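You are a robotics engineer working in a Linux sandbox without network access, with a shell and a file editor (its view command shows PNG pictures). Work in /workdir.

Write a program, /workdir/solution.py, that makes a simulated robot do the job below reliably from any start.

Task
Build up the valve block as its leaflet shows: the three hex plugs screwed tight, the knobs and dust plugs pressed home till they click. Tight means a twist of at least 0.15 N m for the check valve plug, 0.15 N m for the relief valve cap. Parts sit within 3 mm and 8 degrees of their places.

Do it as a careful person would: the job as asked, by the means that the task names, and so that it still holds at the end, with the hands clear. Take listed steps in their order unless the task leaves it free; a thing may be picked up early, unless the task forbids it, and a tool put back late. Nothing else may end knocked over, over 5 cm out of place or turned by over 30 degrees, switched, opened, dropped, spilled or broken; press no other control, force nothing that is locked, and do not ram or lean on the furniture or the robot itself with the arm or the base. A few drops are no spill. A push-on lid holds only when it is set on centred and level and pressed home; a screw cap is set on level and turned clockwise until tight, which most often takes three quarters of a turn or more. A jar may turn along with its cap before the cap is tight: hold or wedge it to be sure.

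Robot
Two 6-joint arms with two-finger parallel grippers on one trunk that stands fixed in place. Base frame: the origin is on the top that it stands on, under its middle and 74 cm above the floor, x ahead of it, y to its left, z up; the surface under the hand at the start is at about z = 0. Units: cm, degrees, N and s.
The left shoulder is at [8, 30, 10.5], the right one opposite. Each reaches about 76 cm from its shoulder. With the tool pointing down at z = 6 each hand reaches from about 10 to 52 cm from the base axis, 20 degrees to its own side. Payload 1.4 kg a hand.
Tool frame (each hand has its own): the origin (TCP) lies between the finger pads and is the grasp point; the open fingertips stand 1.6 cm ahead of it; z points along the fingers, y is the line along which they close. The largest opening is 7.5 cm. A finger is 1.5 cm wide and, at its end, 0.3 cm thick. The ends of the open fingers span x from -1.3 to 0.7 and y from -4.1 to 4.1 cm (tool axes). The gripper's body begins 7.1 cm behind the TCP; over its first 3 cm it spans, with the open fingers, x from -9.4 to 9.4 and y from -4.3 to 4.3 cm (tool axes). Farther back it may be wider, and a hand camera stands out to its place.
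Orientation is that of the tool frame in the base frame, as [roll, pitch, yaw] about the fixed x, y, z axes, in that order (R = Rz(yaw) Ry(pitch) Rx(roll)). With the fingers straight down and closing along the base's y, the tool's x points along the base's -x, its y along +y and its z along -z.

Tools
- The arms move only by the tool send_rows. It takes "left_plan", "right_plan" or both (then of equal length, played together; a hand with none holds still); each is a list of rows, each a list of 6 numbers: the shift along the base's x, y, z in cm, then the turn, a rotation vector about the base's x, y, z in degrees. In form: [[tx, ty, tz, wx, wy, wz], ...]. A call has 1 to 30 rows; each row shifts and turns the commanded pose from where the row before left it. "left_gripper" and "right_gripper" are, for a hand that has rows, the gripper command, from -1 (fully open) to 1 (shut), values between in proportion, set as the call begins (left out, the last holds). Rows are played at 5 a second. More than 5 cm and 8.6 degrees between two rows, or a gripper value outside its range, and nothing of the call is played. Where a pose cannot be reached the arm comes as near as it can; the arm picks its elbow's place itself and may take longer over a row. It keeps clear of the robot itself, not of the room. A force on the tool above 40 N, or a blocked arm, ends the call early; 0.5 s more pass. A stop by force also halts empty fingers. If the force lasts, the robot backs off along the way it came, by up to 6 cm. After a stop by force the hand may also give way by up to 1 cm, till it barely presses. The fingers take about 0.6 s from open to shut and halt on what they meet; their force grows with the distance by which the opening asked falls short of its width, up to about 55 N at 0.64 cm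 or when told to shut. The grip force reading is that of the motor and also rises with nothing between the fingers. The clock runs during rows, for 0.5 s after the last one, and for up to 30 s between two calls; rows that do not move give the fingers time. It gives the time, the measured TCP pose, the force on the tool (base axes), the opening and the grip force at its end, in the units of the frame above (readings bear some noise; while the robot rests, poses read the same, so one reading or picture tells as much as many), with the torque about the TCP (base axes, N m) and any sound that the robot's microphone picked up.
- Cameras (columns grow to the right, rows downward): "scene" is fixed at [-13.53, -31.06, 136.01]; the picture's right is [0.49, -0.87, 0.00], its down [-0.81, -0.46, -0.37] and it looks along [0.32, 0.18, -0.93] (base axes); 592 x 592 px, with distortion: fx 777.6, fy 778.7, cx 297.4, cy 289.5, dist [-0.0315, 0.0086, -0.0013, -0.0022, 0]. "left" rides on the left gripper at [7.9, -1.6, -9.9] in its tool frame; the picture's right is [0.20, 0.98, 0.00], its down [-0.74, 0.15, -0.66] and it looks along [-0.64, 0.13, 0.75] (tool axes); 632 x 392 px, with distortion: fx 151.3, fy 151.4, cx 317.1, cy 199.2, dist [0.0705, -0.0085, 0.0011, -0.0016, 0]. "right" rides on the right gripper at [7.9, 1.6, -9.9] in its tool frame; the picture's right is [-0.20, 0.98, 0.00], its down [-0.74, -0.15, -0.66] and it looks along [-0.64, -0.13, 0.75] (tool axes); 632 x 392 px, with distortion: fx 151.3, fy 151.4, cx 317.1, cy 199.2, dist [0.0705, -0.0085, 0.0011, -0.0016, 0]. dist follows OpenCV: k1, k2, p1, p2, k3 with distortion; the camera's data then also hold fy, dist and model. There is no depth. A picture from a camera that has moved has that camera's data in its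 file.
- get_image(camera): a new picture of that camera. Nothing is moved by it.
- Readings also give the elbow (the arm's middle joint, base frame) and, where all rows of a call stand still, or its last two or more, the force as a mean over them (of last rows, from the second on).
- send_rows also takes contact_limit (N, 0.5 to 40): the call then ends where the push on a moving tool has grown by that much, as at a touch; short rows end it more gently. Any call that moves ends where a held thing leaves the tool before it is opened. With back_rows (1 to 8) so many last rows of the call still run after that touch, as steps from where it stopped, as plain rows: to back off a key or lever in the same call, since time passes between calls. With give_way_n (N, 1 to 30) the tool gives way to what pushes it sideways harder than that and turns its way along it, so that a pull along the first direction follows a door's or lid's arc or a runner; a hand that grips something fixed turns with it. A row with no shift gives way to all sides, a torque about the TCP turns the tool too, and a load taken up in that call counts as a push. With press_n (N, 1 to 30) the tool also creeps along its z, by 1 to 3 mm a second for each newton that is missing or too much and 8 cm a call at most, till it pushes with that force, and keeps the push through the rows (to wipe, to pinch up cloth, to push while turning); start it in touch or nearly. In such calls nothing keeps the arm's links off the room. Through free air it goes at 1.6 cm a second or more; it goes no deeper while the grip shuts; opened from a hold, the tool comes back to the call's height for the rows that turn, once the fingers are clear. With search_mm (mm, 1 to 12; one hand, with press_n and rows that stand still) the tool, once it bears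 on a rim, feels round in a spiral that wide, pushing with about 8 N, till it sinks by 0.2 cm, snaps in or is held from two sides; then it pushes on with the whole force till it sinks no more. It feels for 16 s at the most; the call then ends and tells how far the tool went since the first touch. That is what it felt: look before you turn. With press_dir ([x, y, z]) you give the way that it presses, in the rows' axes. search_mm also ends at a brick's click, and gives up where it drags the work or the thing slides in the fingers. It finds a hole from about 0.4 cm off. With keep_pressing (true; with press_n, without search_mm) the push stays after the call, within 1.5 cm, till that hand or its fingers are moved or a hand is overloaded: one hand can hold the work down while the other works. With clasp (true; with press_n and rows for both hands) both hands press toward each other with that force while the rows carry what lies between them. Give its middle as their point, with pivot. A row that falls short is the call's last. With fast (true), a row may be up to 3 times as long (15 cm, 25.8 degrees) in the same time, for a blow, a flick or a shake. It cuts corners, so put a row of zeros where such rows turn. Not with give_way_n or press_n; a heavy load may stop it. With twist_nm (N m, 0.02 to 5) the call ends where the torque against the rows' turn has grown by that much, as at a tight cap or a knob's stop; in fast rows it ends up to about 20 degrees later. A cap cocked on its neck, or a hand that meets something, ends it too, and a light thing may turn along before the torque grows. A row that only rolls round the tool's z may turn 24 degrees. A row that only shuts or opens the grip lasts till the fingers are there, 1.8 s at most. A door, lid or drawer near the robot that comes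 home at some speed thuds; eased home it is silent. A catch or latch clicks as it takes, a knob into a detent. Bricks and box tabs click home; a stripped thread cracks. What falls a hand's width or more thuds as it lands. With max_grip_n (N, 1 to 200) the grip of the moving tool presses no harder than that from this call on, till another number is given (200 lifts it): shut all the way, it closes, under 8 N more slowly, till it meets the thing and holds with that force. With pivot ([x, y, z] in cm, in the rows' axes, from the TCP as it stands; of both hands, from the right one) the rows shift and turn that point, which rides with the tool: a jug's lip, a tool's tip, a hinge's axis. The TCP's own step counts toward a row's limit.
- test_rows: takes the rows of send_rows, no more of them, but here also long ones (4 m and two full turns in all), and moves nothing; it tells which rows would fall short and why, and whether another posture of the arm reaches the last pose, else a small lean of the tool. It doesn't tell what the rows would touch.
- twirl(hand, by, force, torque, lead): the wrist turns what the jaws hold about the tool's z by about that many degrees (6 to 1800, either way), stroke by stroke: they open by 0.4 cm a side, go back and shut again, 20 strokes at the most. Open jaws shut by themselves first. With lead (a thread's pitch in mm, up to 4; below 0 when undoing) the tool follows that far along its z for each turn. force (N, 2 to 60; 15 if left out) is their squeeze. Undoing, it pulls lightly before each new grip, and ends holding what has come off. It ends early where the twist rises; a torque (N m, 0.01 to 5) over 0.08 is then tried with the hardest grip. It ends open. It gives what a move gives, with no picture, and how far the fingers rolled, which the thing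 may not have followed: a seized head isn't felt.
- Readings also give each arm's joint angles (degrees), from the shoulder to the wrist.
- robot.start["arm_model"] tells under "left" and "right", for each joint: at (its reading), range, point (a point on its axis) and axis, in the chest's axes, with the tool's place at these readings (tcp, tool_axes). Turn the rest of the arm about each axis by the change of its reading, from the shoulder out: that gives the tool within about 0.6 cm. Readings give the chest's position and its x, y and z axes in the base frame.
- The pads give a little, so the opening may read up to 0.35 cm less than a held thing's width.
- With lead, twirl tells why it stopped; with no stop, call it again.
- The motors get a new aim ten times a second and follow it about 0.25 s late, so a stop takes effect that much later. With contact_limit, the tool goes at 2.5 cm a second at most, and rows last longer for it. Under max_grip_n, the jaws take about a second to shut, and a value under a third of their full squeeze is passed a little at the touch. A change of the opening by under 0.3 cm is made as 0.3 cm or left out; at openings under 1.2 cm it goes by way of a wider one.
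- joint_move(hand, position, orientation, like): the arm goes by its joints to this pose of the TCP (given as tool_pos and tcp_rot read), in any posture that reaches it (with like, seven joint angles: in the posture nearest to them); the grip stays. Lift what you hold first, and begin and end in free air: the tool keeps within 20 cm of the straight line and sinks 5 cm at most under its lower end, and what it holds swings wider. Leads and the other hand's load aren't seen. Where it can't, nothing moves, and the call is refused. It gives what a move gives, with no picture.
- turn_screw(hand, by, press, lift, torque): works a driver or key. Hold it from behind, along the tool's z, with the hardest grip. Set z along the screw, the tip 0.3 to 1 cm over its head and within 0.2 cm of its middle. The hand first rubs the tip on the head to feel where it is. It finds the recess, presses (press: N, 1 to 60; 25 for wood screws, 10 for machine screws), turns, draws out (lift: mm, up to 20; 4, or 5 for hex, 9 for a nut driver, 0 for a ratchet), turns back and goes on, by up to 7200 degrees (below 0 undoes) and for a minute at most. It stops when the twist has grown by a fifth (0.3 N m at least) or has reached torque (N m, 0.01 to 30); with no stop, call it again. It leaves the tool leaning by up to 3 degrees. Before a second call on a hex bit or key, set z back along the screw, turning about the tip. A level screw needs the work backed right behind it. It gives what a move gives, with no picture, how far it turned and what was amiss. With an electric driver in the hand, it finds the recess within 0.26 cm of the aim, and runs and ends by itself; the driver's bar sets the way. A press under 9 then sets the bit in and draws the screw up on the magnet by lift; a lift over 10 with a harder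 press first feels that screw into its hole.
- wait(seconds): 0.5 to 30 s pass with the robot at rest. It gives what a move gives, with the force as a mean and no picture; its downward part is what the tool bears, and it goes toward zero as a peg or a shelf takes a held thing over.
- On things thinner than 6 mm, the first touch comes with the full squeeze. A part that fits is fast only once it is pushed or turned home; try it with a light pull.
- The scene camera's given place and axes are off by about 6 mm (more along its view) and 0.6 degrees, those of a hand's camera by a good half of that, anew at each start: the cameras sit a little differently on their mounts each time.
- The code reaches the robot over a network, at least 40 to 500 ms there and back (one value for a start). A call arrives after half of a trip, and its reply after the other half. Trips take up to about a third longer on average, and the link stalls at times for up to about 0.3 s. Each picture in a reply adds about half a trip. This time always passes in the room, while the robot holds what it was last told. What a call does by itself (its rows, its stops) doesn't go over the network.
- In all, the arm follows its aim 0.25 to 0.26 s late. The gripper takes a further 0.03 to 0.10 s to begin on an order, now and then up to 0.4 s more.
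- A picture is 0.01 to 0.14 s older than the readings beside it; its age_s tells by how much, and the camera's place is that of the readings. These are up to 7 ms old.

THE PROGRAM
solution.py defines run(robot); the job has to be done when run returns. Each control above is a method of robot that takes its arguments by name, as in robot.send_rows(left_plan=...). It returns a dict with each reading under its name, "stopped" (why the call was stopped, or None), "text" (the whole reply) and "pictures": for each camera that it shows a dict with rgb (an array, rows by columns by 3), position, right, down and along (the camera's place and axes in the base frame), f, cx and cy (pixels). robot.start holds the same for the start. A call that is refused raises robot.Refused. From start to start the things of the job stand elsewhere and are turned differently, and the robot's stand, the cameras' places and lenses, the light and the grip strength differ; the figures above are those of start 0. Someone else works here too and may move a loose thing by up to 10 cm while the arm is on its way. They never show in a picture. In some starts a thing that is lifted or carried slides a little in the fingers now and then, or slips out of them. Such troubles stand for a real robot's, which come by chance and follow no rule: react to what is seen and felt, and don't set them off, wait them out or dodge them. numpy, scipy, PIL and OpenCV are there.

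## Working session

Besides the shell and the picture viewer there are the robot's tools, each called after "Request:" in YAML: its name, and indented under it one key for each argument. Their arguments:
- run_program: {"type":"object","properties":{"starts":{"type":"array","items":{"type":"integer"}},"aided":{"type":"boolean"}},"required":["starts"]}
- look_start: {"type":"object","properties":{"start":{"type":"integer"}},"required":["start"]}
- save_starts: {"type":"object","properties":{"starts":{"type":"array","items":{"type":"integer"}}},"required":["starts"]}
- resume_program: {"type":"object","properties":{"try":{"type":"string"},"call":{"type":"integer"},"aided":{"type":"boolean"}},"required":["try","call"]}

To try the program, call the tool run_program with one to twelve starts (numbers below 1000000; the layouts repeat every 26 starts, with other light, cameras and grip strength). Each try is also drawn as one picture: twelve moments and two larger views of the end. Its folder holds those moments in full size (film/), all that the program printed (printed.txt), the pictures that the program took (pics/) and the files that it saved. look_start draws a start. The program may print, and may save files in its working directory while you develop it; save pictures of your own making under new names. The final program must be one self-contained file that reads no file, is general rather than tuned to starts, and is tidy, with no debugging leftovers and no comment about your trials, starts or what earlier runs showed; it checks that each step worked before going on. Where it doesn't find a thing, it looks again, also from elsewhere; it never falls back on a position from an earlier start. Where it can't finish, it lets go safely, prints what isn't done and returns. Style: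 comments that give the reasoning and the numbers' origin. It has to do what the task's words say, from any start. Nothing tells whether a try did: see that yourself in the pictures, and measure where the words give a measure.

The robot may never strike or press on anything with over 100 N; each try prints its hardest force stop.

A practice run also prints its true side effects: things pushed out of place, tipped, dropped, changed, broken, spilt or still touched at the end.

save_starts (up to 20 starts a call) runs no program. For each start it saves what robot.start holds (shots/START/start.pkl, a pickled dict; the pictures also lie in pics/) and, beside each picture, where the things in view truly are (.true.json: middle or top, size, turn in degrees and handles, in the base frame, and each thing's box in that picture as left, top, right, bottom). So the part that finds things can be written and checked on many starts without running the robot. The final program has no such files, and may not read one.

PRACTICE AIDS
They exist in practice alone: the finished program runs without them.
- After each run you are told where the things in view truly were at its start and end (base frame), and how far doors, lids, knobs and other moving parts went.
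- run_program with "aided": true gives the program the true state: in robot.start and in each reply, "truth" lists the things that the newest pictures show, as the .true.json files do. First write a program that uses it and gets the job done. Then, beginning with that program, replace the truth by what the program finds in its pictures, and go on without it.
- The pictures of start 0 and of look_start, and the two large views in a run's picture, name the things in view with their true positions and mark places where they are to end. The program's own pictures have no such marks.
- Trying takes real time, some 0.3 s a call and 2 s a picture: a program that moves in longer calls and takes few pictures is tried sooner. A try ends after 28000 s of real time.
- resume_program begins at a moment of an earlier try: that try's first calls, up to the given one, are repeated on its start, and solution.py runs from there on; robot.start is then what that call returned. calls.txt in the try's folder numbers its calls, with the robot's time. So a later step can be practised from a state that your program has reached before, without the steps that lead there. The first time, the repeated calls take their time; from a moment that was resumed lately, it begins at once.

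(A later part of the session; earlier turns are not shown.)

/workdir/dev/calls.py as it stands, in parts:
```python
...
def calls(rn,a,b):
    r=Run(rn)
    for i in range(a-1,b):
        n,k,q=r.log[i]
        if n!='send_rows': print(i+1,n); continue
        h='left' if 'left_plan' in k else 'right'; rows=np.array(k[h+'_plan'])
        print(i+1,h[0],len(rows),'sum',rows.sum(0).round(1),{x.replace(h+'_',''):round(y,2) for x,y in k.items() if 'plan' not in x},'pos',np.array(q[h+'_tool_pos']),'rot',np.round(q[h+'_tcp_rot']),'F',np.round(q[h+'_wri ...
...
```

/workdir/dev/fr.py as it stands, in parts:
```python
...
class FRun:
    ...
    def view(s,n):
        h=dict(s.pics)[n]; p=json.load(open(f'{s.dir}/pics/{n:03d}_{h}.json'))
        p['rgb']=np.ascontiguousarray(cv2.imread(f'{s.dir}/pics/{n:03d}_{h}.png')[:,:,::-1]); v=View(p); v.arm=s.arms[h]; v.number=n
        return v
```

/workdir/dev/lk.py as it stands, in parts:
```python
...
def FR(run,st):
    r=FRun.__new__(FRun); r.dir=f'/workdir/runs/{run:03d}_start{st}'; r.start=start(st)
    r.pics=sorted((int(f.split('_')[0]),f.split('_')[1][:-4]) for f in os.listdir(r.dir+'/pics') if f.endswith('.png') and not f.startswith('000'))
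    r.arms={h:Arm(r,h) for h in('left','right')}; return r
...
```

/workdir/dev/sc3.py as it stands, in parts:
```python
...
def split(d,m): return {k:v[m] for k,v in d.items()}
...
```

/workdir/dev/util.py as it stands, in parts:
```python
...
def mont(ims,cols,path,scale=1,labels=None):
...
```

Request:
run_program:
  starts: [322,323,324,325,326,327,328,329,330,331]

```text
start 322: the program ran to its end; ended at 2219 s after 1065 calls; force stops 0; side effects: none; picture: runs/042_start322/film.png
truly, at the start (base frame, cm): steel ball middle [15.8, 22.0, 1.0], turned 160.0 degrees; check spring middle [21.9, 26.9, 1.0], turned -105.0 degrees; check valve o-ring middle [22.3, 22.2, 2.9], turned -90.0 degrees; return spring middle [16.6, -1.9, 1.1], turned 72.0 degrees; valve spool middle [39.7, 16.0, 4.5], turned -90.0 degrees; check spring middle [44.2, -44.5, 0.9], turned 86.0 degrees; check valve o-ring middle [22.5, -45.3, 2.9], turned -91.0 degrees; return spring middle [30.4, -35.1, 2.9], turned -154.0 degrees; valve spool middle [40.0, -39.4, 4.5], turned -91.0 degrees; relief poppet middle [15.1, 4.2, 0.9], turned 35.0 degrees; relief spring middle [45.2, 24.0, 1.4], turned 42.0 degrees; relief valve o-ring middle [34.1, -45.5, 2.9], turned -91.0 degrees; check valve plug middle [29.0, 19.8, 3.2], turned -158.0 degrees; spool knob middle [39.9, 24.4, 3.1], turned -55.0 degrees; dust plug middle [15.6, 14.3, 1.2], turned 126.0 degrees; check valve plug middle [40.5, -22.7, 1.4], turned 61.0 degrees
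truly, at the end (base frame, cm): valve spool middle [28.7, -6.9, 6.7], turned -132.0 degrees; valve spool middle [28.7, -13.5, 6.7], turned -40.0 degrees; check valve plug middle [23.6, -3.6, 6.6], turned 164.0 degrees; spool knob middle [28.7, -6.9, 10.7], turned 154.0 degrees; dust plug middle [28.7, -0.7, 6.7], turned 144.0 degrees; check valve plug middle [23.6, -16.8, 6.6], turned 41.0 degrees; spool knob middle [28.7, -13.5, 10.7], turned 93.0 degrees; dust plug middle [28.7, -19.7, 6.7], turned 4.0 degrees; relief valve cap middle [23.6, -10.2, 6.8], turned -144.0 degrees; plain bush middle [24.2, 39.5, 2.6], turned -90.0 degrees; dowel pin middle [24.2, 45.7, 3.0], turned -90.0 degrees; plain bush middle [24.2, 33.3, 2.6], turned -90.0 degrees; thick washer middle [30.4, 45.7, 2.9], turned -90.0 degrees; flanged bush middle [30.4, 39.5, 1.6], turned -90.0 degrees; blind bush middle [30.4, 33.3, 1.6], turned -90.0 degrees; dowel pin middle [24.2, 51.9, 3.0], turned -90.0 degrees
Setback with the check valve plug: the check valve plug is not in its seat.
The valve block is built up.

start 323: the program ran to its end; ended at 1852 s after 946 calls; force stops 0; side effects: none; picture: runs/042_start323/film.png
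truly, at the start (base frame, cm): steel ball middle [27.7, 18.4, 2.8], turned 59.0 degrees; check spring middle [35.3, 3.3, 1.0], turned 144.0 degrees; check valve o-ring middle [22.3, 22.2, 2.9], turned -90.0 degrees; return spring middle [38.7, 8.1, 2.9], turned -175.0 degrees; valve spool middle [39.7, 16.0, 4.5], turned -90.0 degrees; check spring middle [32.3, -25.0, 1.0], turned -25.0 degrees; check valve o-ring middle [22.3, -42.6, 2.9], turned -90.0 degrees; return spring middle [16.8, -25.7, 1.1], turned -27.0 degrees; valve spool middle [39.7, -36.4, 4.5], turned -90.0 degrees; relief poppet middle [14.8, 10.3, 0.9], turned -126.0 degrees; relief spring middle [14.0, -4.4, 1.4], turned 173.0 degrees; relief valve o-ring middle [33.9, -42.6, 2.9], turned -90.0 degrees; check valve plug middle [18.2, -19.8, 1.4], turned -46.0 degrees; spool knob middle [17.5, 19.0, 1.3], turned -87.0 degrees; dust plug middle [39.6, -12.8, 1.2], turned 141.0 degrees; check valve plug middle [28.3, -36.8, 3.2], turned 113.0 degrees
truly, at the end (base frame, cm): valve spool middle [28.7, -6.9, 6.7], turned -135.0 degrees; valve spool middle [28.7, -13.5, 6.7], turned -49.0 degrees; check valve plug middle [23.6, -3.6, 6.6], turned -10.0 degrees; spool knob middle [28.7, -6.9, 10.7], turned -135.0 degrees; dust plug middle [28.7, -0.7, 6.7], turned 122.0 degrees; check valve plug middle [23.6, -16.8, 6.6], turned 160.0 degrees; spool knob middle [28.7, -13.5, 10.7], turned 177.0 degrees; dust plug middle [28.7, -19.7, 6.7], turned -70.0 degrees; relief valve cap middle [23.6, -10.2, 6.8], turned -69.0 degrees; plain bush middle [24.2, 39.5, 2.6], turned -90.0 degrees; plain bush middle [24.2, 33.3, 2.6], turned -90.0 degrees; blind bush middle [30.4, 33.3, 1.6], turned -90.0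 degrees; pump parts board middle [33.5, 42.6, 1.5], turned -90.0 degrees; valve parts board middle [31.2, -36.3, 1.5], turned -89.0 degrees; chain sprocket middle [42.6, 33.7, 2.4], turned -90.0 degrees; valve parts board middle [31.2, 15.7, 1.5], turned -89.0 degrees
The valve block is built up.

start 324: the program ran to its end; ended at 2383 s after 1179 calls; force stops 0; side effects: none; picture: runs/042_start324/film.png
truly, at the start (base frame, cm): steel ball middle [17.5, -10.1, 1.0], turned -26.0 degrees; check spring middle [17.3, 1.0, 1.0], turned 171.0 degrees; check valve o-ring middle [23.1, 22.2, 2.9], turned -93.0 degrees; return spring middle [39.9, 19.9, 2.9], turned -4.0 degrees; valve spool middle [40.2, 15.2, 4.5], turned -93.0 degrees; steel ball middle [36.6, -37.4, 2.8], turned 103.0 degrees; check spring middle [23.3, -25.2, 1.0], turned 158.0 degrees; check valve o-ring middle [23.2, -44.3, 2.9], turned -88.0 degrees; return spring middle [15.7, -46.6, 1.1], turned -79.0 degrees; valve spool middle [40.4, -37.6, 4.5], turned -88.0 degrees; relief poppet middle [34.3, -17.0, 0.9], turned 23.0 degrees; relief spring middle [41.2, 1.0, 1.4], turned 110.0 degrees; relief valve o-ring middle [34.8, -44.0, 2.9], turned -88.0 degrees; check valve plug middle [41.9, 28.1, 1.7], turned -162.0 degrees; spool knob middle [14.3, 21.0, 1.3], turned 47.0 degrees; dust plug middle [39.3, -21.7, 1.2], turned 150.0 degrees
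truly, at the end (base frame, cm): valve spool middle [28.7, -6.9, 6.7], turned -132.0 degrees; valve spool middle [28.7, -13.5, 6.7], turned 15.0 degrees; check valve plug middle [23.6, -3.6, 6.6], turned -118.0 degrees; spool knob middle [28.7, -6.9, 10.7], turned 117.0 degrees; dust plug middle [28.7, -0.7, 6.7], turned 157.0 degrees; check valve plug middle [23.6, -16.8, 6.6], turned 126.0 degrees; spool knob middle [28.7, -13.5, 10.7], turned 59.0 degrees; dust plug middle [28.7, -19.7, 6.7], turned 119.0 degrees; relief valve cap middle [23.6, -10.2, 6.8], turned 37.0 degrees; plain bush middle [24.2, 39.5, 2.6], turned -90.0 degrees; plain bush middle [24.2, 33.3, 2.6], turned -90.0 degrees; flanged bush middle [30.4, 39.5, 1.6], turned -90.0 degrees; blind bush middle [30.4, 33.3, 1.6], turned -90.0 degrees; valve parts board middle [31.9, -37.9, 1.5], turned -88.0 degrees; pump parts board middle [33.5, 42.6, 1.5], turned -90.0 degrees; shaft seal middle [36.6, 39.5, 2.2], turned -90.0 degrees
Setback with the blue dust plug: the blue dust plug is no longer there.
The valve block is built up.

start 325: the program ran to its end; ended at 4420 s after 2082 calls; force stops 0; side effects: none; picture: runs/042_start325/film.png
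truly, at the start (base frame, cm): steel ball middle [39.4, -7.4, 1.0], turned 90.0 degrees; check spring middle [27.2, 8.5, 2.8], turned -54.0 degrees; check valve o-ring middle [20.8, 11.5, 2.9], turned -85.0 degrees; return spring middle [40.5, -17.5, 1.1], turned 173.0 degrees; valve spool middle [38.6, 6.7, 4.5], turned -85.0 degrees; steel ball middle [30.7, -62.5, 1.0], turned 121.0 degrees; check spring middle [38.2, -54.0, 2.8], turned 140.0 degrees; return spring middle [34.5, -42.8, 2.9], turned 81.0 degrees; valve spool middle [39.7, -46.4, 4.5], turned -90.0 degrees; relief poppet middle [14.3, -1.9, 0.9], turned -110.0 degrees; relief spring middle [13.1, 15.2, 1.4], turned 106.0 degrees; relief valve o-ring middle [33.9, -52.6, 2.9], turned -90.0 degrees; check valve plug middle [34.9, -21.7, 1.4], turned -2.0 degrees; spool knob middle [37.1, 12.8, 3.1], turned 10.0 degrees; dust plug middle [9.2, -0.5, 1.2], turned 168.0 degrees; check valve plug middle [36.8, -33.9, 1.4], turned -165.0 degrees
truly, at the end (base frame, cm): valve spool middle [28.7, -16.9, 5.6], turned -132.0 degrees; valve spool middle [28.7, -23.5, 6.7], turned -38.0 degrees; check valve plug middle [23.6, -13.6, 6.6], turned 7.0 degrees; spool knob middle [28.7, -29.7, 7.6], turned -143.0 degrees; dust plug middle [9.2, -0.5, 1.2], turned 168.0 degrees; check valve plug middle [23.6, -26.8, 6.6], turned -172.0 degrees; spool knob middle [28.7, -10.7, 7.6], turned 168.0 degrees; relief valve cap middle [23.6, -20.2, 6.8], turned -67.0 degrees; plain bush middle [24.2, 23.3, 2.6], turned -90.0 degrees; pump parts board middle [33.5, 32.6, 1.5], turned -90.0 degrees; shaft seal middle [36.6, 29.5, 2.2], turned -90.0 degrees; blind bush middle [30.4, 23.3, 1.6], turned -90.0 degrees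; long-shaft gear middle [42.8, 41.9, 4.9], turned -90.0 degrees; valve parts board middle [31.1, -46.4, 1.5], turned -89.0 degrees; short-shaft gear middle [42.8, 35.7, 3.0], turned -90.0 degrees; shaft cap middle [36.4, 23.3, 2.5], turned -90.0 degrees
Setback with the valve spool: the valve spool has left the fingers.
Setback with the valve spool: the valve spool has left the fingers.
Setback with the spool knob: the spool knob did not click.
Setback with the spool knob: the spool knob did not click.
Setback with the spool knob: the spool knob did not click.
Setback with the spool knob: the spool knob did not click.
Setback with the spool knob: the spool knob did not click.
Setback with the spool knob: the spool knob did not click.
Setback with the spool knob: the spool knob did not click.
Setback with the spool knob: the spool knob did not click.
Setback with the spool knob: the spool knob did not click.
Setback with the spool knob: the spool knob did not click.
Stopped, as the spool knob did not click. Not built in: spool knob, spool knob, red dust plug, blue dust plug.

start 326: the program ran to its end; ended at 2008 s after 995 calls; force stops 0; side effects: none; picture: runs/042_start326/film.png
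truly, at the start (base frame, cm): steel ball middle [32.8, 18.3, 2.8], turned 73.0 degrees; check spring middle [29.4, 13.0, 1.0], turned 55.0 degrees; check valve o-ring middle [22.3, 34.5, 2.9], turned -95.0 degrees; return spring middle [39.6, 5.0, 1.1], turned 26.0 degrees; valve spool middle [39.1, 26.7, 4.5], turned -95.0 degrees; steel ball middle [16.1, 3.4, 1.0], turned 82.0 degrees; check spring middle [18.3, -12.7, 1.0], turned 167.0 degrees; check valve o-ring middle [23.2, -31.4, 2.9], turned -89.0 degrees; return spring middle [26.6, -41.6, 1.1], turned 15.0 degrees; valve spool middle [40.6, -25.0, 4.5], turned -89.0 degrees; relief poppet middle [15.1, 27.1, 0.9], turned -33.0 degrees; relief spring middle [46.6, 33.0, 1.4], turned -156.0 degrees; relief valve o-ring middle [34.8, -31.3, 2.9], turned -89.0 degrees; check valve plug middle [47.5, 25.1, 1.4], turned 128.0 degrees; spool knob middle [32.8, 33.9, 3.1], turned -118.0 degrees; dust plug middle [38.2, 11.1, 1.2], turned 13.0 degrees
truly, at the end (base frame, cm): valve spool middle [28.7, 3.1, 6.7], turned -135.0 degrees; valve spool middle [28.7, -3.5, 6.7], turned -51.0 degrees; check valve plug middle [23.6, 6.4, 6.6], turned 10.0 degrees; spool knob middle [28.7, 3.1, 10.7], turned -178.0 degrees; dust plug middle [28.7, 9.3, 6.7], turned 23.0 degrees; check valve plug middle [23.6, -6.8, 6.6], turned -124.0 degrees; spool knob middle [28.7, -3.5, 10.7], turned 140.0 degrees; dust plug middle [28.7, -9.7, 6.7], turned -64.0 degrees; relief valve cap middle [23.6, -0.2, 6.8], turned -179.0 degrees; plain bush middle [24.2, 43.3, 2.6], turned -90.0 degrees; blind bush middle [30.4, 43.3, 1.6], turned -90.0 degrees; plain bush middle [24.2, 49.5, 2.6], turned -90.0 degrees; valve parts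 board middle [32.0, -24.8, 1.5], turned -89.0 degrees; flanged bush middle [30.4, 49.5, 1.6], turned -90.0 degrees; shaft cap middle [36.4, 43.3, 2.5], turned -90.0 degrees; valve parts board middle [30.3, 27.7, 1.5], turned -96.0 degrees
The valve block is built up.

start 327: the program ran to its end; ended at 3994 s after 1644 calls; force stops 0; side effects: none; picture: runs/042_start327/film.png
truly, at the start (base frame, cm): steel ball middle [16.4, 25.1, 1.0], turned -49.0 degrees; check spring middle [46.4, 15.5, 1.0], turned -54.0 degrees; check valve o-ring middle [22.3, 22.2, 2.9], turned -90.0 degrees; return spring middle [44.1, 25.4, 1.1], turned -69.0 degrees; valve spool middle [39.7, 16.0, 4.5], turned -90.0 degrees; steel ball middle [12.8, -4.1, 1.0], turned 120.0 degrees; check spring middle [42.0, -24.7, 1.0], turned 160.0 degrees; return spring middle [37.2, -18.9, 1.1], turned 89.0 degrees; valve spool middle [39.7, -36.4, 4.5], turned -90.0 degrees; relief poppet middle [33.6, 5.7, 1.0], turned -20.0 degrees; relief spring middle [38.5, -4.0, 1.4], turned 148.0 degrees; relief valve o-ring middle [33.9, -42.6, 2.9], turned -90.0 degrees; check valve plug middle [14.5, 1.5, 1.4], turned -106.0 degrees; spool knob middle [38.1, 26.9, 1.3], turned -164.0 degrees; dust plug middle [7.6, 10.6, 1.2], turned 113.0 degrees; check valve plug middle [17.2, -19.9, 1.4], turned 135.0 degrees
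truly, at the end (base frame, cm): valve spool middle [28.7, -13.5, 6.7], turned -114.0 degrees; valve spool middle [28.7, -6.9, 6.7], turned -29.0 degrees; check valve plug middle [23.6, -3.6, 6.6], turned -87.0 degrees; spool knob middle [36.6, 29.3, 1.3], turned 120.0 degrees; dust plug middle [7.6, 10.6, 1.2], turned 113.0 degrees; check valve plug middle [23.6, -16.8, 6.6], turned 160.0 degrees; spool knob middle [18.9, -11.0, 1.3], turned 156.0 degrees; dust plug middle [13.6, -45.9, 1.2], turned 98.0 degrees; relief valve cap middle [23.6, -10.2, 6.8], turned 75.0 degrees; plain bush middle [24.2, 39.5, 2.6], turned -90.0 degrees; dowel pin middle [24.2, 45.7, 3.0], turned -90.0 degrees; plain bush middle [24.2, 33.3, 2.6], turned -90.0 degrees; thick washer middle [30.4, 45.7, 2.9], turned -90.0 degrees; flanged bush middle [30.4, 39.5, 1.6], turned -90.0 degrees; blind bush middle [30.4, 33.3, 1.6], turned -90.0 degrees; dowel pin middle [24.2, 51.9, 3.0], turned -90.0 degrees
Setback with the valve spool: the fingers shut to 0.0 cm, which is no valve spool.
Setback with the valve spool: the fingers shut to 0.0 cm, which is no valve spool.
Setback with the valve spool: the valve spool is not in its seat.
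Setback with the valve spool: the fingers shut to 0.02 cm, which is no valve spool.
Setback with the valve spool: the fingers shut to 0.0 cm, which is no valve spool.
Setback with the valve spool: the fingers shut to 0.0 cm, which is no valve spool.
Setback with the valve spool: the fingers shut to 0.04 cm, which is no valve spool.
Setback with the valve spool: the fingers shut to 0.06 cm, which is no valve spool.
Setback with the valve spool: the fingers shut to 0.0 cm, which is no valve spool.
Setback with the valve spool: the fingers shut to 0.02 cm, which is no valve spool.
Setback with the valve spool: the fingers shut to 0.0 cm, which is no valve spool.
Stopped, as the fingers shut to 0.0 cm, which is no valve spool. Not built in: valve spool, spool knob, spool knob, red dust plug, blue dust plug.

start 328: the program ran to its end; ended at 2092 s after 996 calls; force stops 0; side effects: none; picture: runs/042_start328/film.png
truly, at the start (base frame, cm): steel ball middle [40.3, 15.2, 1.0], turned 10.0 degrees; check spring middle [37.8, 21.3, 2.8], turned 29.0 degrees; check valve o-ring middle [22.3, 32.2, 2.9], turned -90.0 degrees; return spring middle [23.9, 15.5, 1.1], turned -151.0 degrees; valve spool middle [39.7, 26.0, 4.5], turned -90.0 degrees; steel ball middle [19.0, 8.7, 1.0], turned -6.0 degrees; check spring middle [14.9, -28.9, 1.0], turned -153.0 degrees; check valve o-ring middle [20.2, -32.5, 2.9], turned -94.0 degrees; return spring middle [38.8, -12.9, 1.1], turned -77.0 degrees; valve spool middle [38.0, -27.5, 4.5], turned -94.0 degrees; relief poppet middle [15.2, 4.7, 0.9], turned 146.0 degrees; relief spring middle [49.2, 27.2, 1.4], turned -27.0 degrees; relief valve o-ring middle [31.8, -33.3, 2.9], turned -94.0 degrees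; check valve plug middle [16.9, 20.7, 1.4], turned -161.0 degrees; spool knob middle [26.3, 37.3, 1.3], turned -77.0 degrees; dust plug middle [36.4, 10.4, 1.2], turned -178.0 degrees
truly, at the end (base frame, cm): valve spool middle [28.7, 3.1, 6.7], turned -126.0 degrees; valve spool middle [28.7, -3.5, 6.7], turned -77.0 degrees; check valve plug middle [23.6, 6.4, 6.6], turned 168.0 degrees; spool knob middle [28.7, 3.1, 10.7], turned -78.0 degrees; dust plug middle [28.7, 9.3, 6.7], turned 168.0 degrees; check valve plug middle [23.6, -6.8, 6.6], turned -9.0 degrees; spool knob middle [28.7, -3.5, 10.7], turned 154.0 degrees; dust plug middle [28.7, -9.7, 6.7], turned 36.0 degrees; relief valve cap middle [23.6, -0.2, 6.8], turned 122.0 degrees; plain bush middle [24.2, 43.3, 2.6], turned -90.0 degrees; valve parts board middle [29.3, -27.1, 1.5], turned -94.0 degrees; plain bush middle [24.2, 49.5, 2.6], turned -90.0 degrees; blind bush middle [30.4, 43.3, 1.6], turned -90.0 degrees; flanged bush middle [30.4, 49.5, 1.6], turned -90.0 degrees; shaft cap middle [36.4, 43.3, 2.5], turned -90.0 degrees; dowel pin middle [24.2, 55.7, 3.0], turned -90.0 degrees
The valve block is built up.

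start 329: the program ran to its end; ended at 2130 s after 1048 calls; force stops 0; side effects: none; picture: runs/042_start329/film.png
truly, at the start (base frame, cm): steel ball middle [33.0, -4.6, 1.0], turned -149.0 degrees; check spring middle [16.4, 6.8, 1.0], turned 85.0 degrees; check valve o-ring middle [21.8, 35.4, 2.9], turned -97.0 degrees; return spring middle [33.7, 27.2, 2.9], turned 63.0 degrees; valve spool middle [38.4, 27.2, 4.5], turned -97.0 degrees; steel ball middle [45.6, -12.6, 1.0], turned 72.0 degrees; check spring middle [15.2, -9.5, 1.0], turned 148.0 degrees; check valve o-ring middle [22.3, -32.6, 2.9], turned -90.0 degrees; return spring middle [34.9, -27.3, 2.9], turned -78.0 degrees; valve spool middle [39.7, -26.4, 4.5], turned -90.0 degrees; relief poppet middle [14.1, 25.7, 0.9], turned 27.0 degrees; relief spring middle [20.5, 22.2, 3.2], turned 22.0 degrees; relief valve o-ring middle [33.9, -32.6, 2.9], turned -90.0 degrees; check valve plug middle [27.9, 33.2, 3.2], turned 21.0 degrees; spool knob middle [39.1, 7.5, 1.3], turned -136.0 degrees; dust plug middle [15.7, 14.1, 1.2], turned 61.0 degrees
truly, at the end (base frame, cm): valve spool middle [28.7, 3.1, 6.7], turned -148.0 degrees; valve spool middle [28.7, -3.5, 6.7], turned -47.0 degrees; check valve plug middle [23.6, 6.4, 6.6], turned -51.0 degrees; spool knob middle [28.7, 3.1, 10.7], turned -146.0 degrees; dust plug middle [28.7, 9.3, 6.7], turned 101.0 degrees; check valve plug middle [23.6, -6.8, 6.6], turned 144.0 degrees; spool knob middle [28.7, -3.5, 10.7], turned 52.0 degrees; dust plug middle [28.7, -9.7, 6.7], turned -166.0 degrees; relief valve cap middle [23.6, -0.2, 6.8], turned -61.0 degrees; plain bush middle [24.2, 43.3, 2.6], turned -90.0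 degrees; valve parts board middle [31.1, -26.8, 1.5], turned -90.0 degrees; blind bush middle [30.4, 43.3, 1.6], turned -90.0 degrees; plain bush middle [24.2, 49.5, 2.6], turned -90.0 degrees; shaft cap middle [36.4, 43.3, 2.5], turned -90.0 degrees; valve parts board middle [29.9, 28.0, 1.5], turned -97.0 degrees; pump parts board middle [33.5, 52.6, 1.5], turned -90.0 degrees
Setback with the steel ball: something keeps the fingers from the steel ball.
The valve block is built up.

start 330: the program ran to its end; ended at 3115 s after 1295 calls; force stops 0; side effects: none; picture: runs/042_start330/film.png
truly, at the start (base frame, cm): steel ball middle [44.0, 27.4, 1.0], turned -62.0 degrees; check spring middle [38.9, -2.2, 1.0], turned 37.0 degrees; return spring middle [37.5, 36.8, 1.1], turned -30.0 degrees; valve spool middle [39.1, 26.7, 4.5], turned -90.0 degrees; steel ball middle [19.5, -37.3, 1.0], turned -128.0 degrees; check spring middle [24.1, -40.3, 1.0], turned -115.0 degrees; check valve o-ring middle [22.3, -32.6, 2.9], turned -90.0 degrees; return spring middle [40.1, 4.2, 1.1], turned -55.0 degrees; valve spool middle [39.7, -26.4, 4.5], turned -90.0 degrees; relief poppet middle [34.5, 1.2, 0.9], turned -10.0 degrees; relief spring middle [17.6, 22.5, 1.4], turned -150.0 degrees; relief valve o-ring middle [33.9, -32.6, 2.9], turned -90.0 degrees; check valve plug middle [12.4, 15.8, 1.4], turned -79.0 degrees; spool knob middle [19.1, 7.2, 1.3], turned 157.0 degrees; dust plug middle [44.1, 4.5, 1.2], turned 9.0 degrees; check valve plug middle [38.3, -12.8, 1.4], turned 167.0 degrees
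truly, at the end (base frame, cm): valve spool middle [28.7, 3.1, 6.7], turned -129.0 degrees; valve spool middle [28.7, -3.5, 6.7], turned -152.0 degrees; check valve plug middle [23.6, 6.4, 6.6], turned -79.0 degrees; spool knob middle [28.7, 3.1, 10.7], turned -75.0 degrees; dust plug middle [28.7, 9.3, 6.7], turned 128.0 degrees; check valve plug middle [23.6, -6.8, 6.6], turned 176.0 degrees; spool knob middle [28.7, -3.5, 10.7], turned -179.0 degrees; dust plug middle [28.7, -9.7, 6.7], turned -11.0 degrees; relief valve cap middle [23.6, -0.2, 6.8], turned -143.0 degrees; plain bush middle [24.2, 43.3, 2.6], turned -90.0 degrees; valve parts board middle [31.1, -26.3, 1.5], turned -87.0 degrees; blind bush middle [30.4, 43.3, 1.6], turned -90.0 degrees; shaft cap middle [36.4, 43.3, 2.5], turned -90.0 degrees; valve parts board middle [30.8, 26.4, 1.5], turned -90.0 degrees; pump parts board middle [33.5, 52.6, 1.5], turned -90.0 degrees; chain sprocket middle [42.6, 43.7, 2.4], turned -90.0 degrees
Setback with the valve spool: the valve spool does not go in.
Setback with the valve spool: the valve spool has left the fingers.
Setback with the valve spool: something keeps the fingers from the valve spool.
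Setback with the red dust plug: the red dust plug does not go in.
The valve block is built up.

start 331: the program ran to its end; ended at 2065 s after 991 calls; force stops 0; side effects: none; picture: runs/042_start331/film.png
truly, at the start (base frame, cm): check spring middle [31.5, 15.4, 1.0], turned 162.0 degrees; check valve o-ring middle [16.5, 33.6, 2.9], turned -89.0 degrees; return spring middle [35.4, 14.0, 1.1], turned 105.0 degrees; valve spool middle [34.0, 27.7, 4.5], turned -89.0 degrees; steel ball middle [37.7, -19.2, 2.8], turned 145.0 degrees; check spring middle [42.3, -13.0, 1.0], turned 76.0 degrees; check valve o-ring middle [22.3, -32.6, 2.9], turned -90.0 degrees; return spring middle [18.2, 1.3, 1.1], turned 164.0 degrees; valve spool middle [39.7, -26.4, 4.5], turned -90.0 degrees; relief poppet middle [40.1, 9.7, 0.9], turned -16.0 degrees; relief spring middle [21.8, 14.7, 1.4], turned -141.0 degrees; relief valve o-ring middle [33.9, -32.6, 2.9], turned -90.0 degrees; check valve plug middle [37.8, 36.3, 1.5], turned -42.0 degrees; spool knob middle [17.1, 12.2, 1.3], turned -35.0 degrees; dust plug middle [45.1, 31.3, 1.2], turned -91.0 degrees; check valve plug middle [13.9, -8.9, 1.4], turned -127.0 degrees
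truly, at the end (base frame, cm): valve spool middle [28.7, 3.1, 6.7], turned -139.0 degrees; valve spool middle [28.7, -3.5, 6.7], turned -51.0 degrees; check valve plug middle [23.6, 6.4, 6.6], turned -123.0 degrees; spool knob middle [28.7, 3.1, 10.7], turned 55.0 degrees; dust plug middle [28.7, 9.3, 6.7], turned -131.0 degrees; check valve plug middle [23.6, -6.8, 6.6], turned -128.0 degrees; spool knob middle [28.7, -3.5, 10.7], turned -29.0 degrees; dust plug middle [28.7, -9.7, 6.7], turned 61.0 degrees; relief valve cap middle [23.6, -0.2, 6.8], turned 60.0 degrees; plain bush middle [24.2, 43.3, 2.6], turned -90.0 degrees; blind bush middle [30.4, 43.3, 1.6], turned -90.0 degrees; plain bush middle [24.2, 49.5, 2.6], turned -90.0 degrees; valve parts board middle [31.0, -26.5, 1.5], turned -90.0 degrees; shaft cap middle [36.4, 43.3, 2.5], turned -90.0 degrees; flanged bush middle [30.4, 49.5, 1.6], turned -90.0 degrees; valve parts board middle [25.2, 27.7, 1.5], turned -89.0 degrees
The valve block is built up.
```

```bash
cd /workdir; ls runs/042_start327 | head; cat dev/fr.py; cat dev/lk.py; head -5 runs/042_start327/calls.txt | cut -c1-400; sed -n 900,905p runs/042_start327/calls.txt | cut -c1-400
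```

```text
calls.txt
film
film.png
pics
printed.txt
solution.py
"""helpers for runs of the final build (no log): pictures by call number, fitted to the block"""
from lib import *
import json
class FRun:
    def __init__(s,run,st):
        s.dir=f'/workdir/runs/{run:03d}_start{st}'; s.start=start(st)
        s.pics=sorted((int(f.split('_')[0]),f.split('_')[1][:-4]) for f in os.listdir(s.dir+'/pics') if f.endswith('.png') and not f.startswith('000'))
        s.calls=[l.split() for l in open(s.dir+'/calls.txt')]
        s.arms={h:Arm(s,h) for h in('left','right')}
    def view(s,n):
        h=dict(s.pics)[n]; p=json.load(open(f'{s.dir}/pics/{n:03d}_{h}.json'))
        p['rgb']=np.ascontiguousarray(cv2.imread(f'{s.dir}/pics/{n:03d}_{h}.png')[:,:,::-1]); v=View(p); v.arm=s.arms[h]; v.number=n
        return v
from fr import *
def FR(run,st):
    r=FRun.__new__(FRun); r.dir=f'/workdir/runs/{run:03d}_start{st}'; r.start=start(st)
    r.pics=sorted((int(f.split('_')[0]),f.split('_')[1][:-4]) for f in os.listdir(r.dir+'/pics') if f.endswith('.png') and not f.startswith('000'))
    r.arms={h:Arm(r,h) for h in('left','right')}; return r
def looks(run,st,a,b,p,half=8,most=6,size=190):
    r=FR(run,st); p=np.array(p,float); V=[r.view(n) for n,h in r.pics if a<=n<=b]
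    V=[v for v in V if v.holds(p,30)]; V=sorted(sorted(V,key=lambda v:norm(v.eye-p))[:most],key=lambda v:v.number)
    return [crop(v,p,half,size) for v in V],[f'{st} {v.number}' for v in V]
if __name__=='__main__':
    I,L=[],[]
    for a in sys.argv[1:]:
        x=[float(t) for t in a.split(':')]; i,l=looks(*map(int,x[:4]),x[4:7],*(x[7:8])); I+=i;L+=l
    mont(I,6,'../v/a.png',1,L)
1 1.7 s send_rows
2 2.0 s get_image
3 4.4 s send_rows
4 4.7 s get_image
5 6.8 s send_rows
900 1999.3 s send_rows
901 2005.5 s send_rows
902 2009.5 s send_rows
903 2009.8 s get_image
904 2015.2 s send_rows
905 2015.5 s get_image
```

View /workdir/runs/042_start325/film.png

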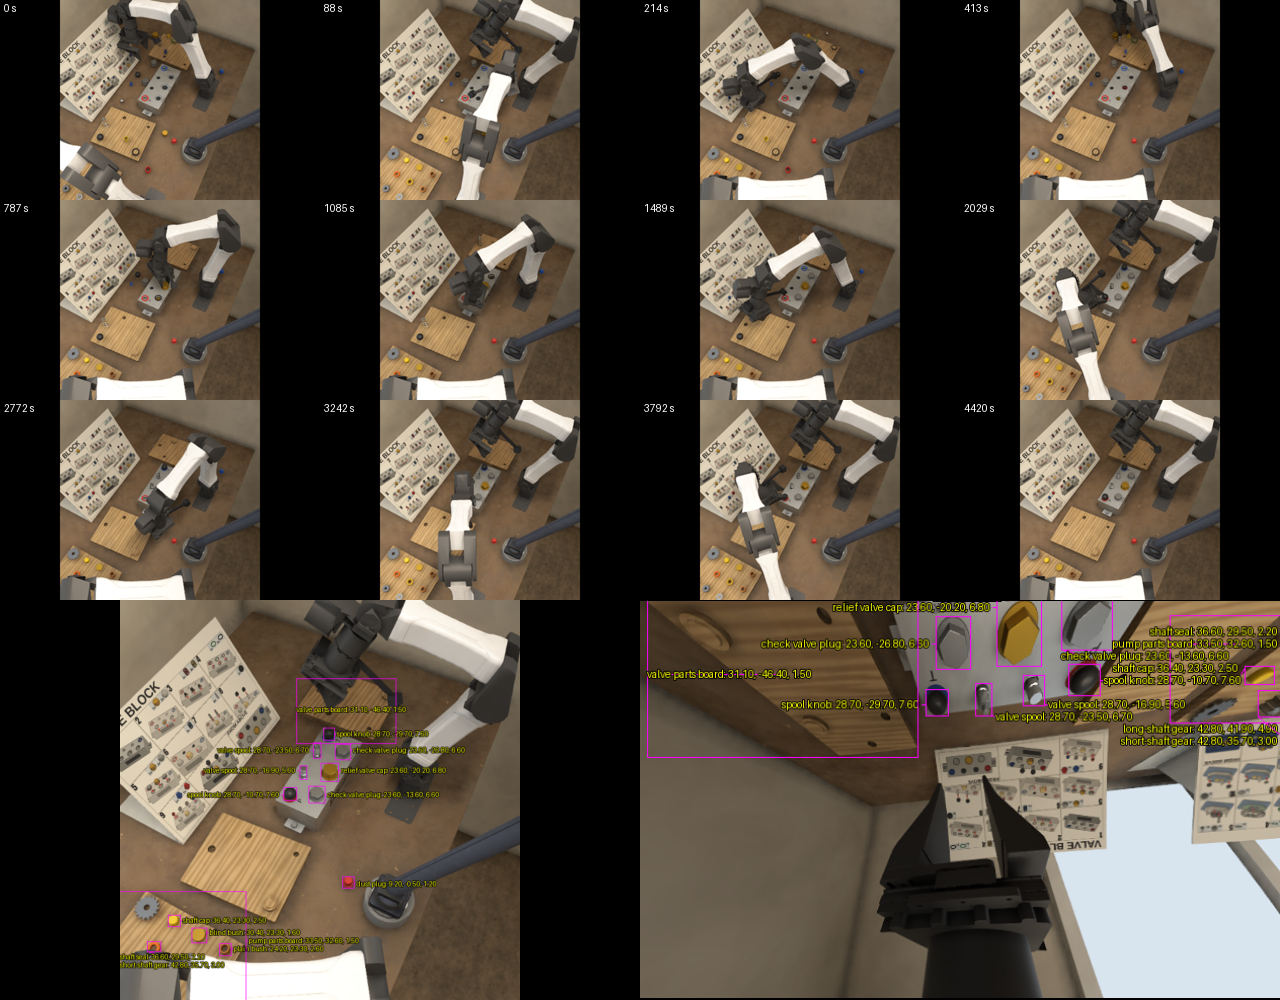

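```bash
cd /workdir/dev; export OMP_NUM_THREADS=1; cat > seq.py <<'E'
"""seq.py RUN START t0 t1 [skip]: the hand pictures between two robot times, cut round the fingers"""
from lk import *
run,st,t0,t1=map(int,sys.argv[1:5]); r=FR(run,st)
T={int(l.split()[0]):float(l.split()[1]) for l in open(r.dir+'/calls.txt')}
I,L=[],[]
for n,h in r.pics:
    if t0<=T[n]<=t1:
        v=r.view(n); im=v.rgb[60:330,190:450]; I.append(cv2.resize(im,(208,216),interpolation=cv2.INTER_AREA)); L.append(f'{n}{h[0]} {T[n]:.0f}s')
        print(n,h[0],int(T[n]),v.eye.round(1),end=' | ')
mont(I,7,'../v/a.png',1,L)
E
python seq.py 42 325 1480 2050; grep -n "^SPOOL" -A5 ../src/40_parts.py; sed -n 1,80p ../src/40_parts.py
```

```text
728 r 1488 [ 37.  -25.2  14.8] | 731 r 1492 [ 19.8 -18.6  20. ] | 737 r 1501 [ 19.8 -18.5  20.4] | 740 r 1507 [ 28.5 -37.4  16.6] | 748 r 1531 [ 29.6 -36.4  15.2] | 753 r 1538 [ 29.8 -36.5  16.2] | 756 r 1542 [ 19.9 -23.8  19.8] | 762 r 1551 [ 19.9 -23.8  20. ] | 764 r 1555 [28.1 -0.1 15.5] | 773 r 1577 [28.7 -0.1 14. ] | 784 r 1594 [ 27.6 -10.9  21.4] | 786 r 1597 [ 29.7 -12.9  11.9] | 797 r 1627 [ 29.6 -12.6  11.2] | 810 r 1649 [ 10.1 -16.6   5.2] | 820 r 1670 [  8.6 -16.4   4.1] | 831 r 1689 [  5.8 -13.9  25. ] | 834 r 1698 [  6.6 -15.7   8.3] | 841 r 1711 [  5.9 -13.7   7.7] | 854 l 1732 [11.7 11.4  6.1] | 857 r 1737 [ 7.9 -5.8 10.7] | 861 l 1744 [16.   2.8 12.5] | 863 l 1746 [11.7 11.7  6.1] | 868 l 1758 [11.7 11.6  5.3] | 878 l 1792 [ 33.  -14.9  26.1] | 898 r 1822 [ 33.7 -41.   18.8] | 906 r 1845 [ 33.8 -40.7  17.4] | 915 r 1862 [ 19.9 -23.8  23.4] | 931 r 1912 [27.4  4.8 12.6] | 935 l 1917 [44.  15.5 15.7] | 937 l 1921 [30.  23.4 14.3] | 940 r 1924 [38.7 -2.3 14.9] | 942 r 1927 [27.3  6.8 12.6] | 951 r 1941 [27.1  6.4 10.9] | 955 r 1948 [26.7  7.  13.1] | 958 r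 1955 [ 16.8 -20.1  19.4] | 972 r 1984 [ 30.6 -32.1  22.6] | 983 r 2021 [ 36.7 -31.9  14.1] | 986 r 2023 [ 40.1 -13.   17.3] | 988 r 2027 [ 24.3 -31.7  13.1] | 991 l 2031 [39.6 -0.4 18.5] | 994 r 2036 [ 36.7 -31.7  14. ] | 81:SPOOL = Kind("valve spool", "steel", 2,
82-             stack((1.1, 0.78), (1.7, 0.45), (2.6, 0.78), (3.2, 0.45), (4.2, 0.78), (4.8, 0.45),
83-                   (6.55, 0.78), (7.7, 0.36)), (0, 90), 5.5, 4.6, faint=0.3, least=0.06, sure=0.1)
84-KNOB = Kind("spool knob", "black", 2, [arc(1.4, 1.1, -52, 90)], (0,), 1.1, squeeze=50)
85-DUST_PLUGS = {
86-    colour: Kind(f"{colour} dust plug", colour, 1, stack((1.0, 0.72), (1.2, 1.2), (2.3, 0.84)),
# ---------------------------------------------------------------------------------------------
# The parts, and how they show in a picture
# ---------------------------------------------------------------------------------------------


def arc(radius, centre, low, high, steps=9):
    """Rings (height, radius) of a ball's zone between two latitudes."""
    angle = np.radians(np.linspace(low, high, steps))
    return list(zip(centre + radius * np.sin(angle), radius * np.cos(angle)))


def stack(*drums):
    """Cylinders (top, radius) that stand on each other."""
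    feet = [0] + [top for top, _ in drums]
    return [[(foot, radius), (top, radius)] for foot, (top, radius) in zip(feet, drums)]


def coil(radius, length):
    return dict(pieces=stack((length, radius)), rests=(0, 90), reversible=True, waist=length / 2,
                hole=[(0, radius - 0.2), (length, radius - 0.2)], faint=0.35)


def torus(radius):
    cord = arc(0.28, 0.28, -90, 90, 5)
    return dict(pieces=[[(z, radius - 0.3 + r) for z, r in cord]], rests=(0,), reversible=True,
                hole=[(z, radius - 0.3 - r) for z, r in cord], waist=0.28, width=0.5, faint=0.3,
                least=0.28, squeeze=14)


class Kind:
    """A kind of part. All are round: convex pieces, each given by rings (height, radius).

    Heights count from the part's lower end as it is built in. rests are the tilts of its axis
    at which it can lie on a level surface. The pads take it at its waist; while it stands, the
    fingertips go down to its hem, if it has one, as what is below that goes into the block.
    faint is the share of its silhouette that may fail to show its colour. From the match least
    it counts as seen where it is expected, and from sure anywhere: shadows and marks match by
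    up to 0.4, and so does polished steel.
    """

    def __init__(self, name, colour, count, pieces, rests, waist, hem=None, hole=(),
                 reversible=False, faint=0.5, least=0.1, sure=0.42, squeeze=30, width=None):
        self.name, self.colour, self.count = name, colour, count
        self.pieces = [np.array(piece, float) for piece in pieces]
        self.rings = np.vstack(self.pieces)
        self.hole = np.array(hole, float)
        self.length, self.radius = self.rings.max(0)
        self.rests, self.reversible = rests, reversible
        self.faint, self.least, self.sure = faint, least, sure
        self.waist, self.hem, self.squeeze = waist, hem, squeeze
        self.width = width or 2 * max(np.interp(waist, *piece.T, left=0, right=0)
                                      for piece in self.pieces)

    def depth(self, axis):
        """How far the part reaches below its middle when its axis points that way."""
        rise = np.asarray(axis)[..., 2:]
        return ((self.length / 2 - self.rings[:, 0]) * rise
                + self.rings[:, 1] * np.sqrt(np.maximum(1 - rise ** 2, 0))).max(-1)

    def resting_axes(self):
        axes = []
        for tilt in np.radians(self.rests):
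            count = 1 if np.sin(tilt) < 0.01 else 12
            around = circle(count)[:6 if self.reversible else None]
            axes += list(np.sin(tilt) * around + np.cos(tilt) * UP)
        return axes


BALL = Kind("steel ball", "steel", 2, [arc(0.95, 0.95, -90, 90)], (0,), 0.95, faint=0.35, sure=0.3)
POPPET = Kind("relief poppet", "yellow", 1, [[(0, 0.55), (0.6, 1.15), (1.8, 1.15)]],
              (0, 46, 90, 180), 1.2, 0.95)
CHECK_SPRING = Kind("check spring", "yellow", 2, hem=1.3, **coil(0.9, 2.0))
RELIEF_SPRING = Kind("relief spring", "red", 1, hem=1.5, **coil(1.1, 2.7))
CHECK_RING = Kind("check valve o-ring", "rubber", 2, **torus(1.65))
RELIEF_RING = Kind("relief valve o-ring", "green", 1, **torus(1.85))
CHECK_PLUG = Kind("check valve plug", "steel", 2, stack((1.3, 0.95), (1.5, 1.8), (2.7, 1.45)),
                  (0, 55, 109, 180), 2.1, 1.75, faint=0.4)
RELIEF_CAP = Kind("relief valve cap", "yellow", 1, stack((1.3, 1.15), (1.5, 2.0), (3.2, 1.65)),
                  (0, 55, 103, 180), 2.4, 1.95)
RETURN_SPRING = Kind("return spring", "blue", 2, hem=1.15, **coil(0.7, 2.2))Traceback (most recent call last):
  File "/workdir/dev/seq.py", line 7, in <module>
    if t0<=T[n]<=t1:
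           ~^^^
KeyError: 2085
```

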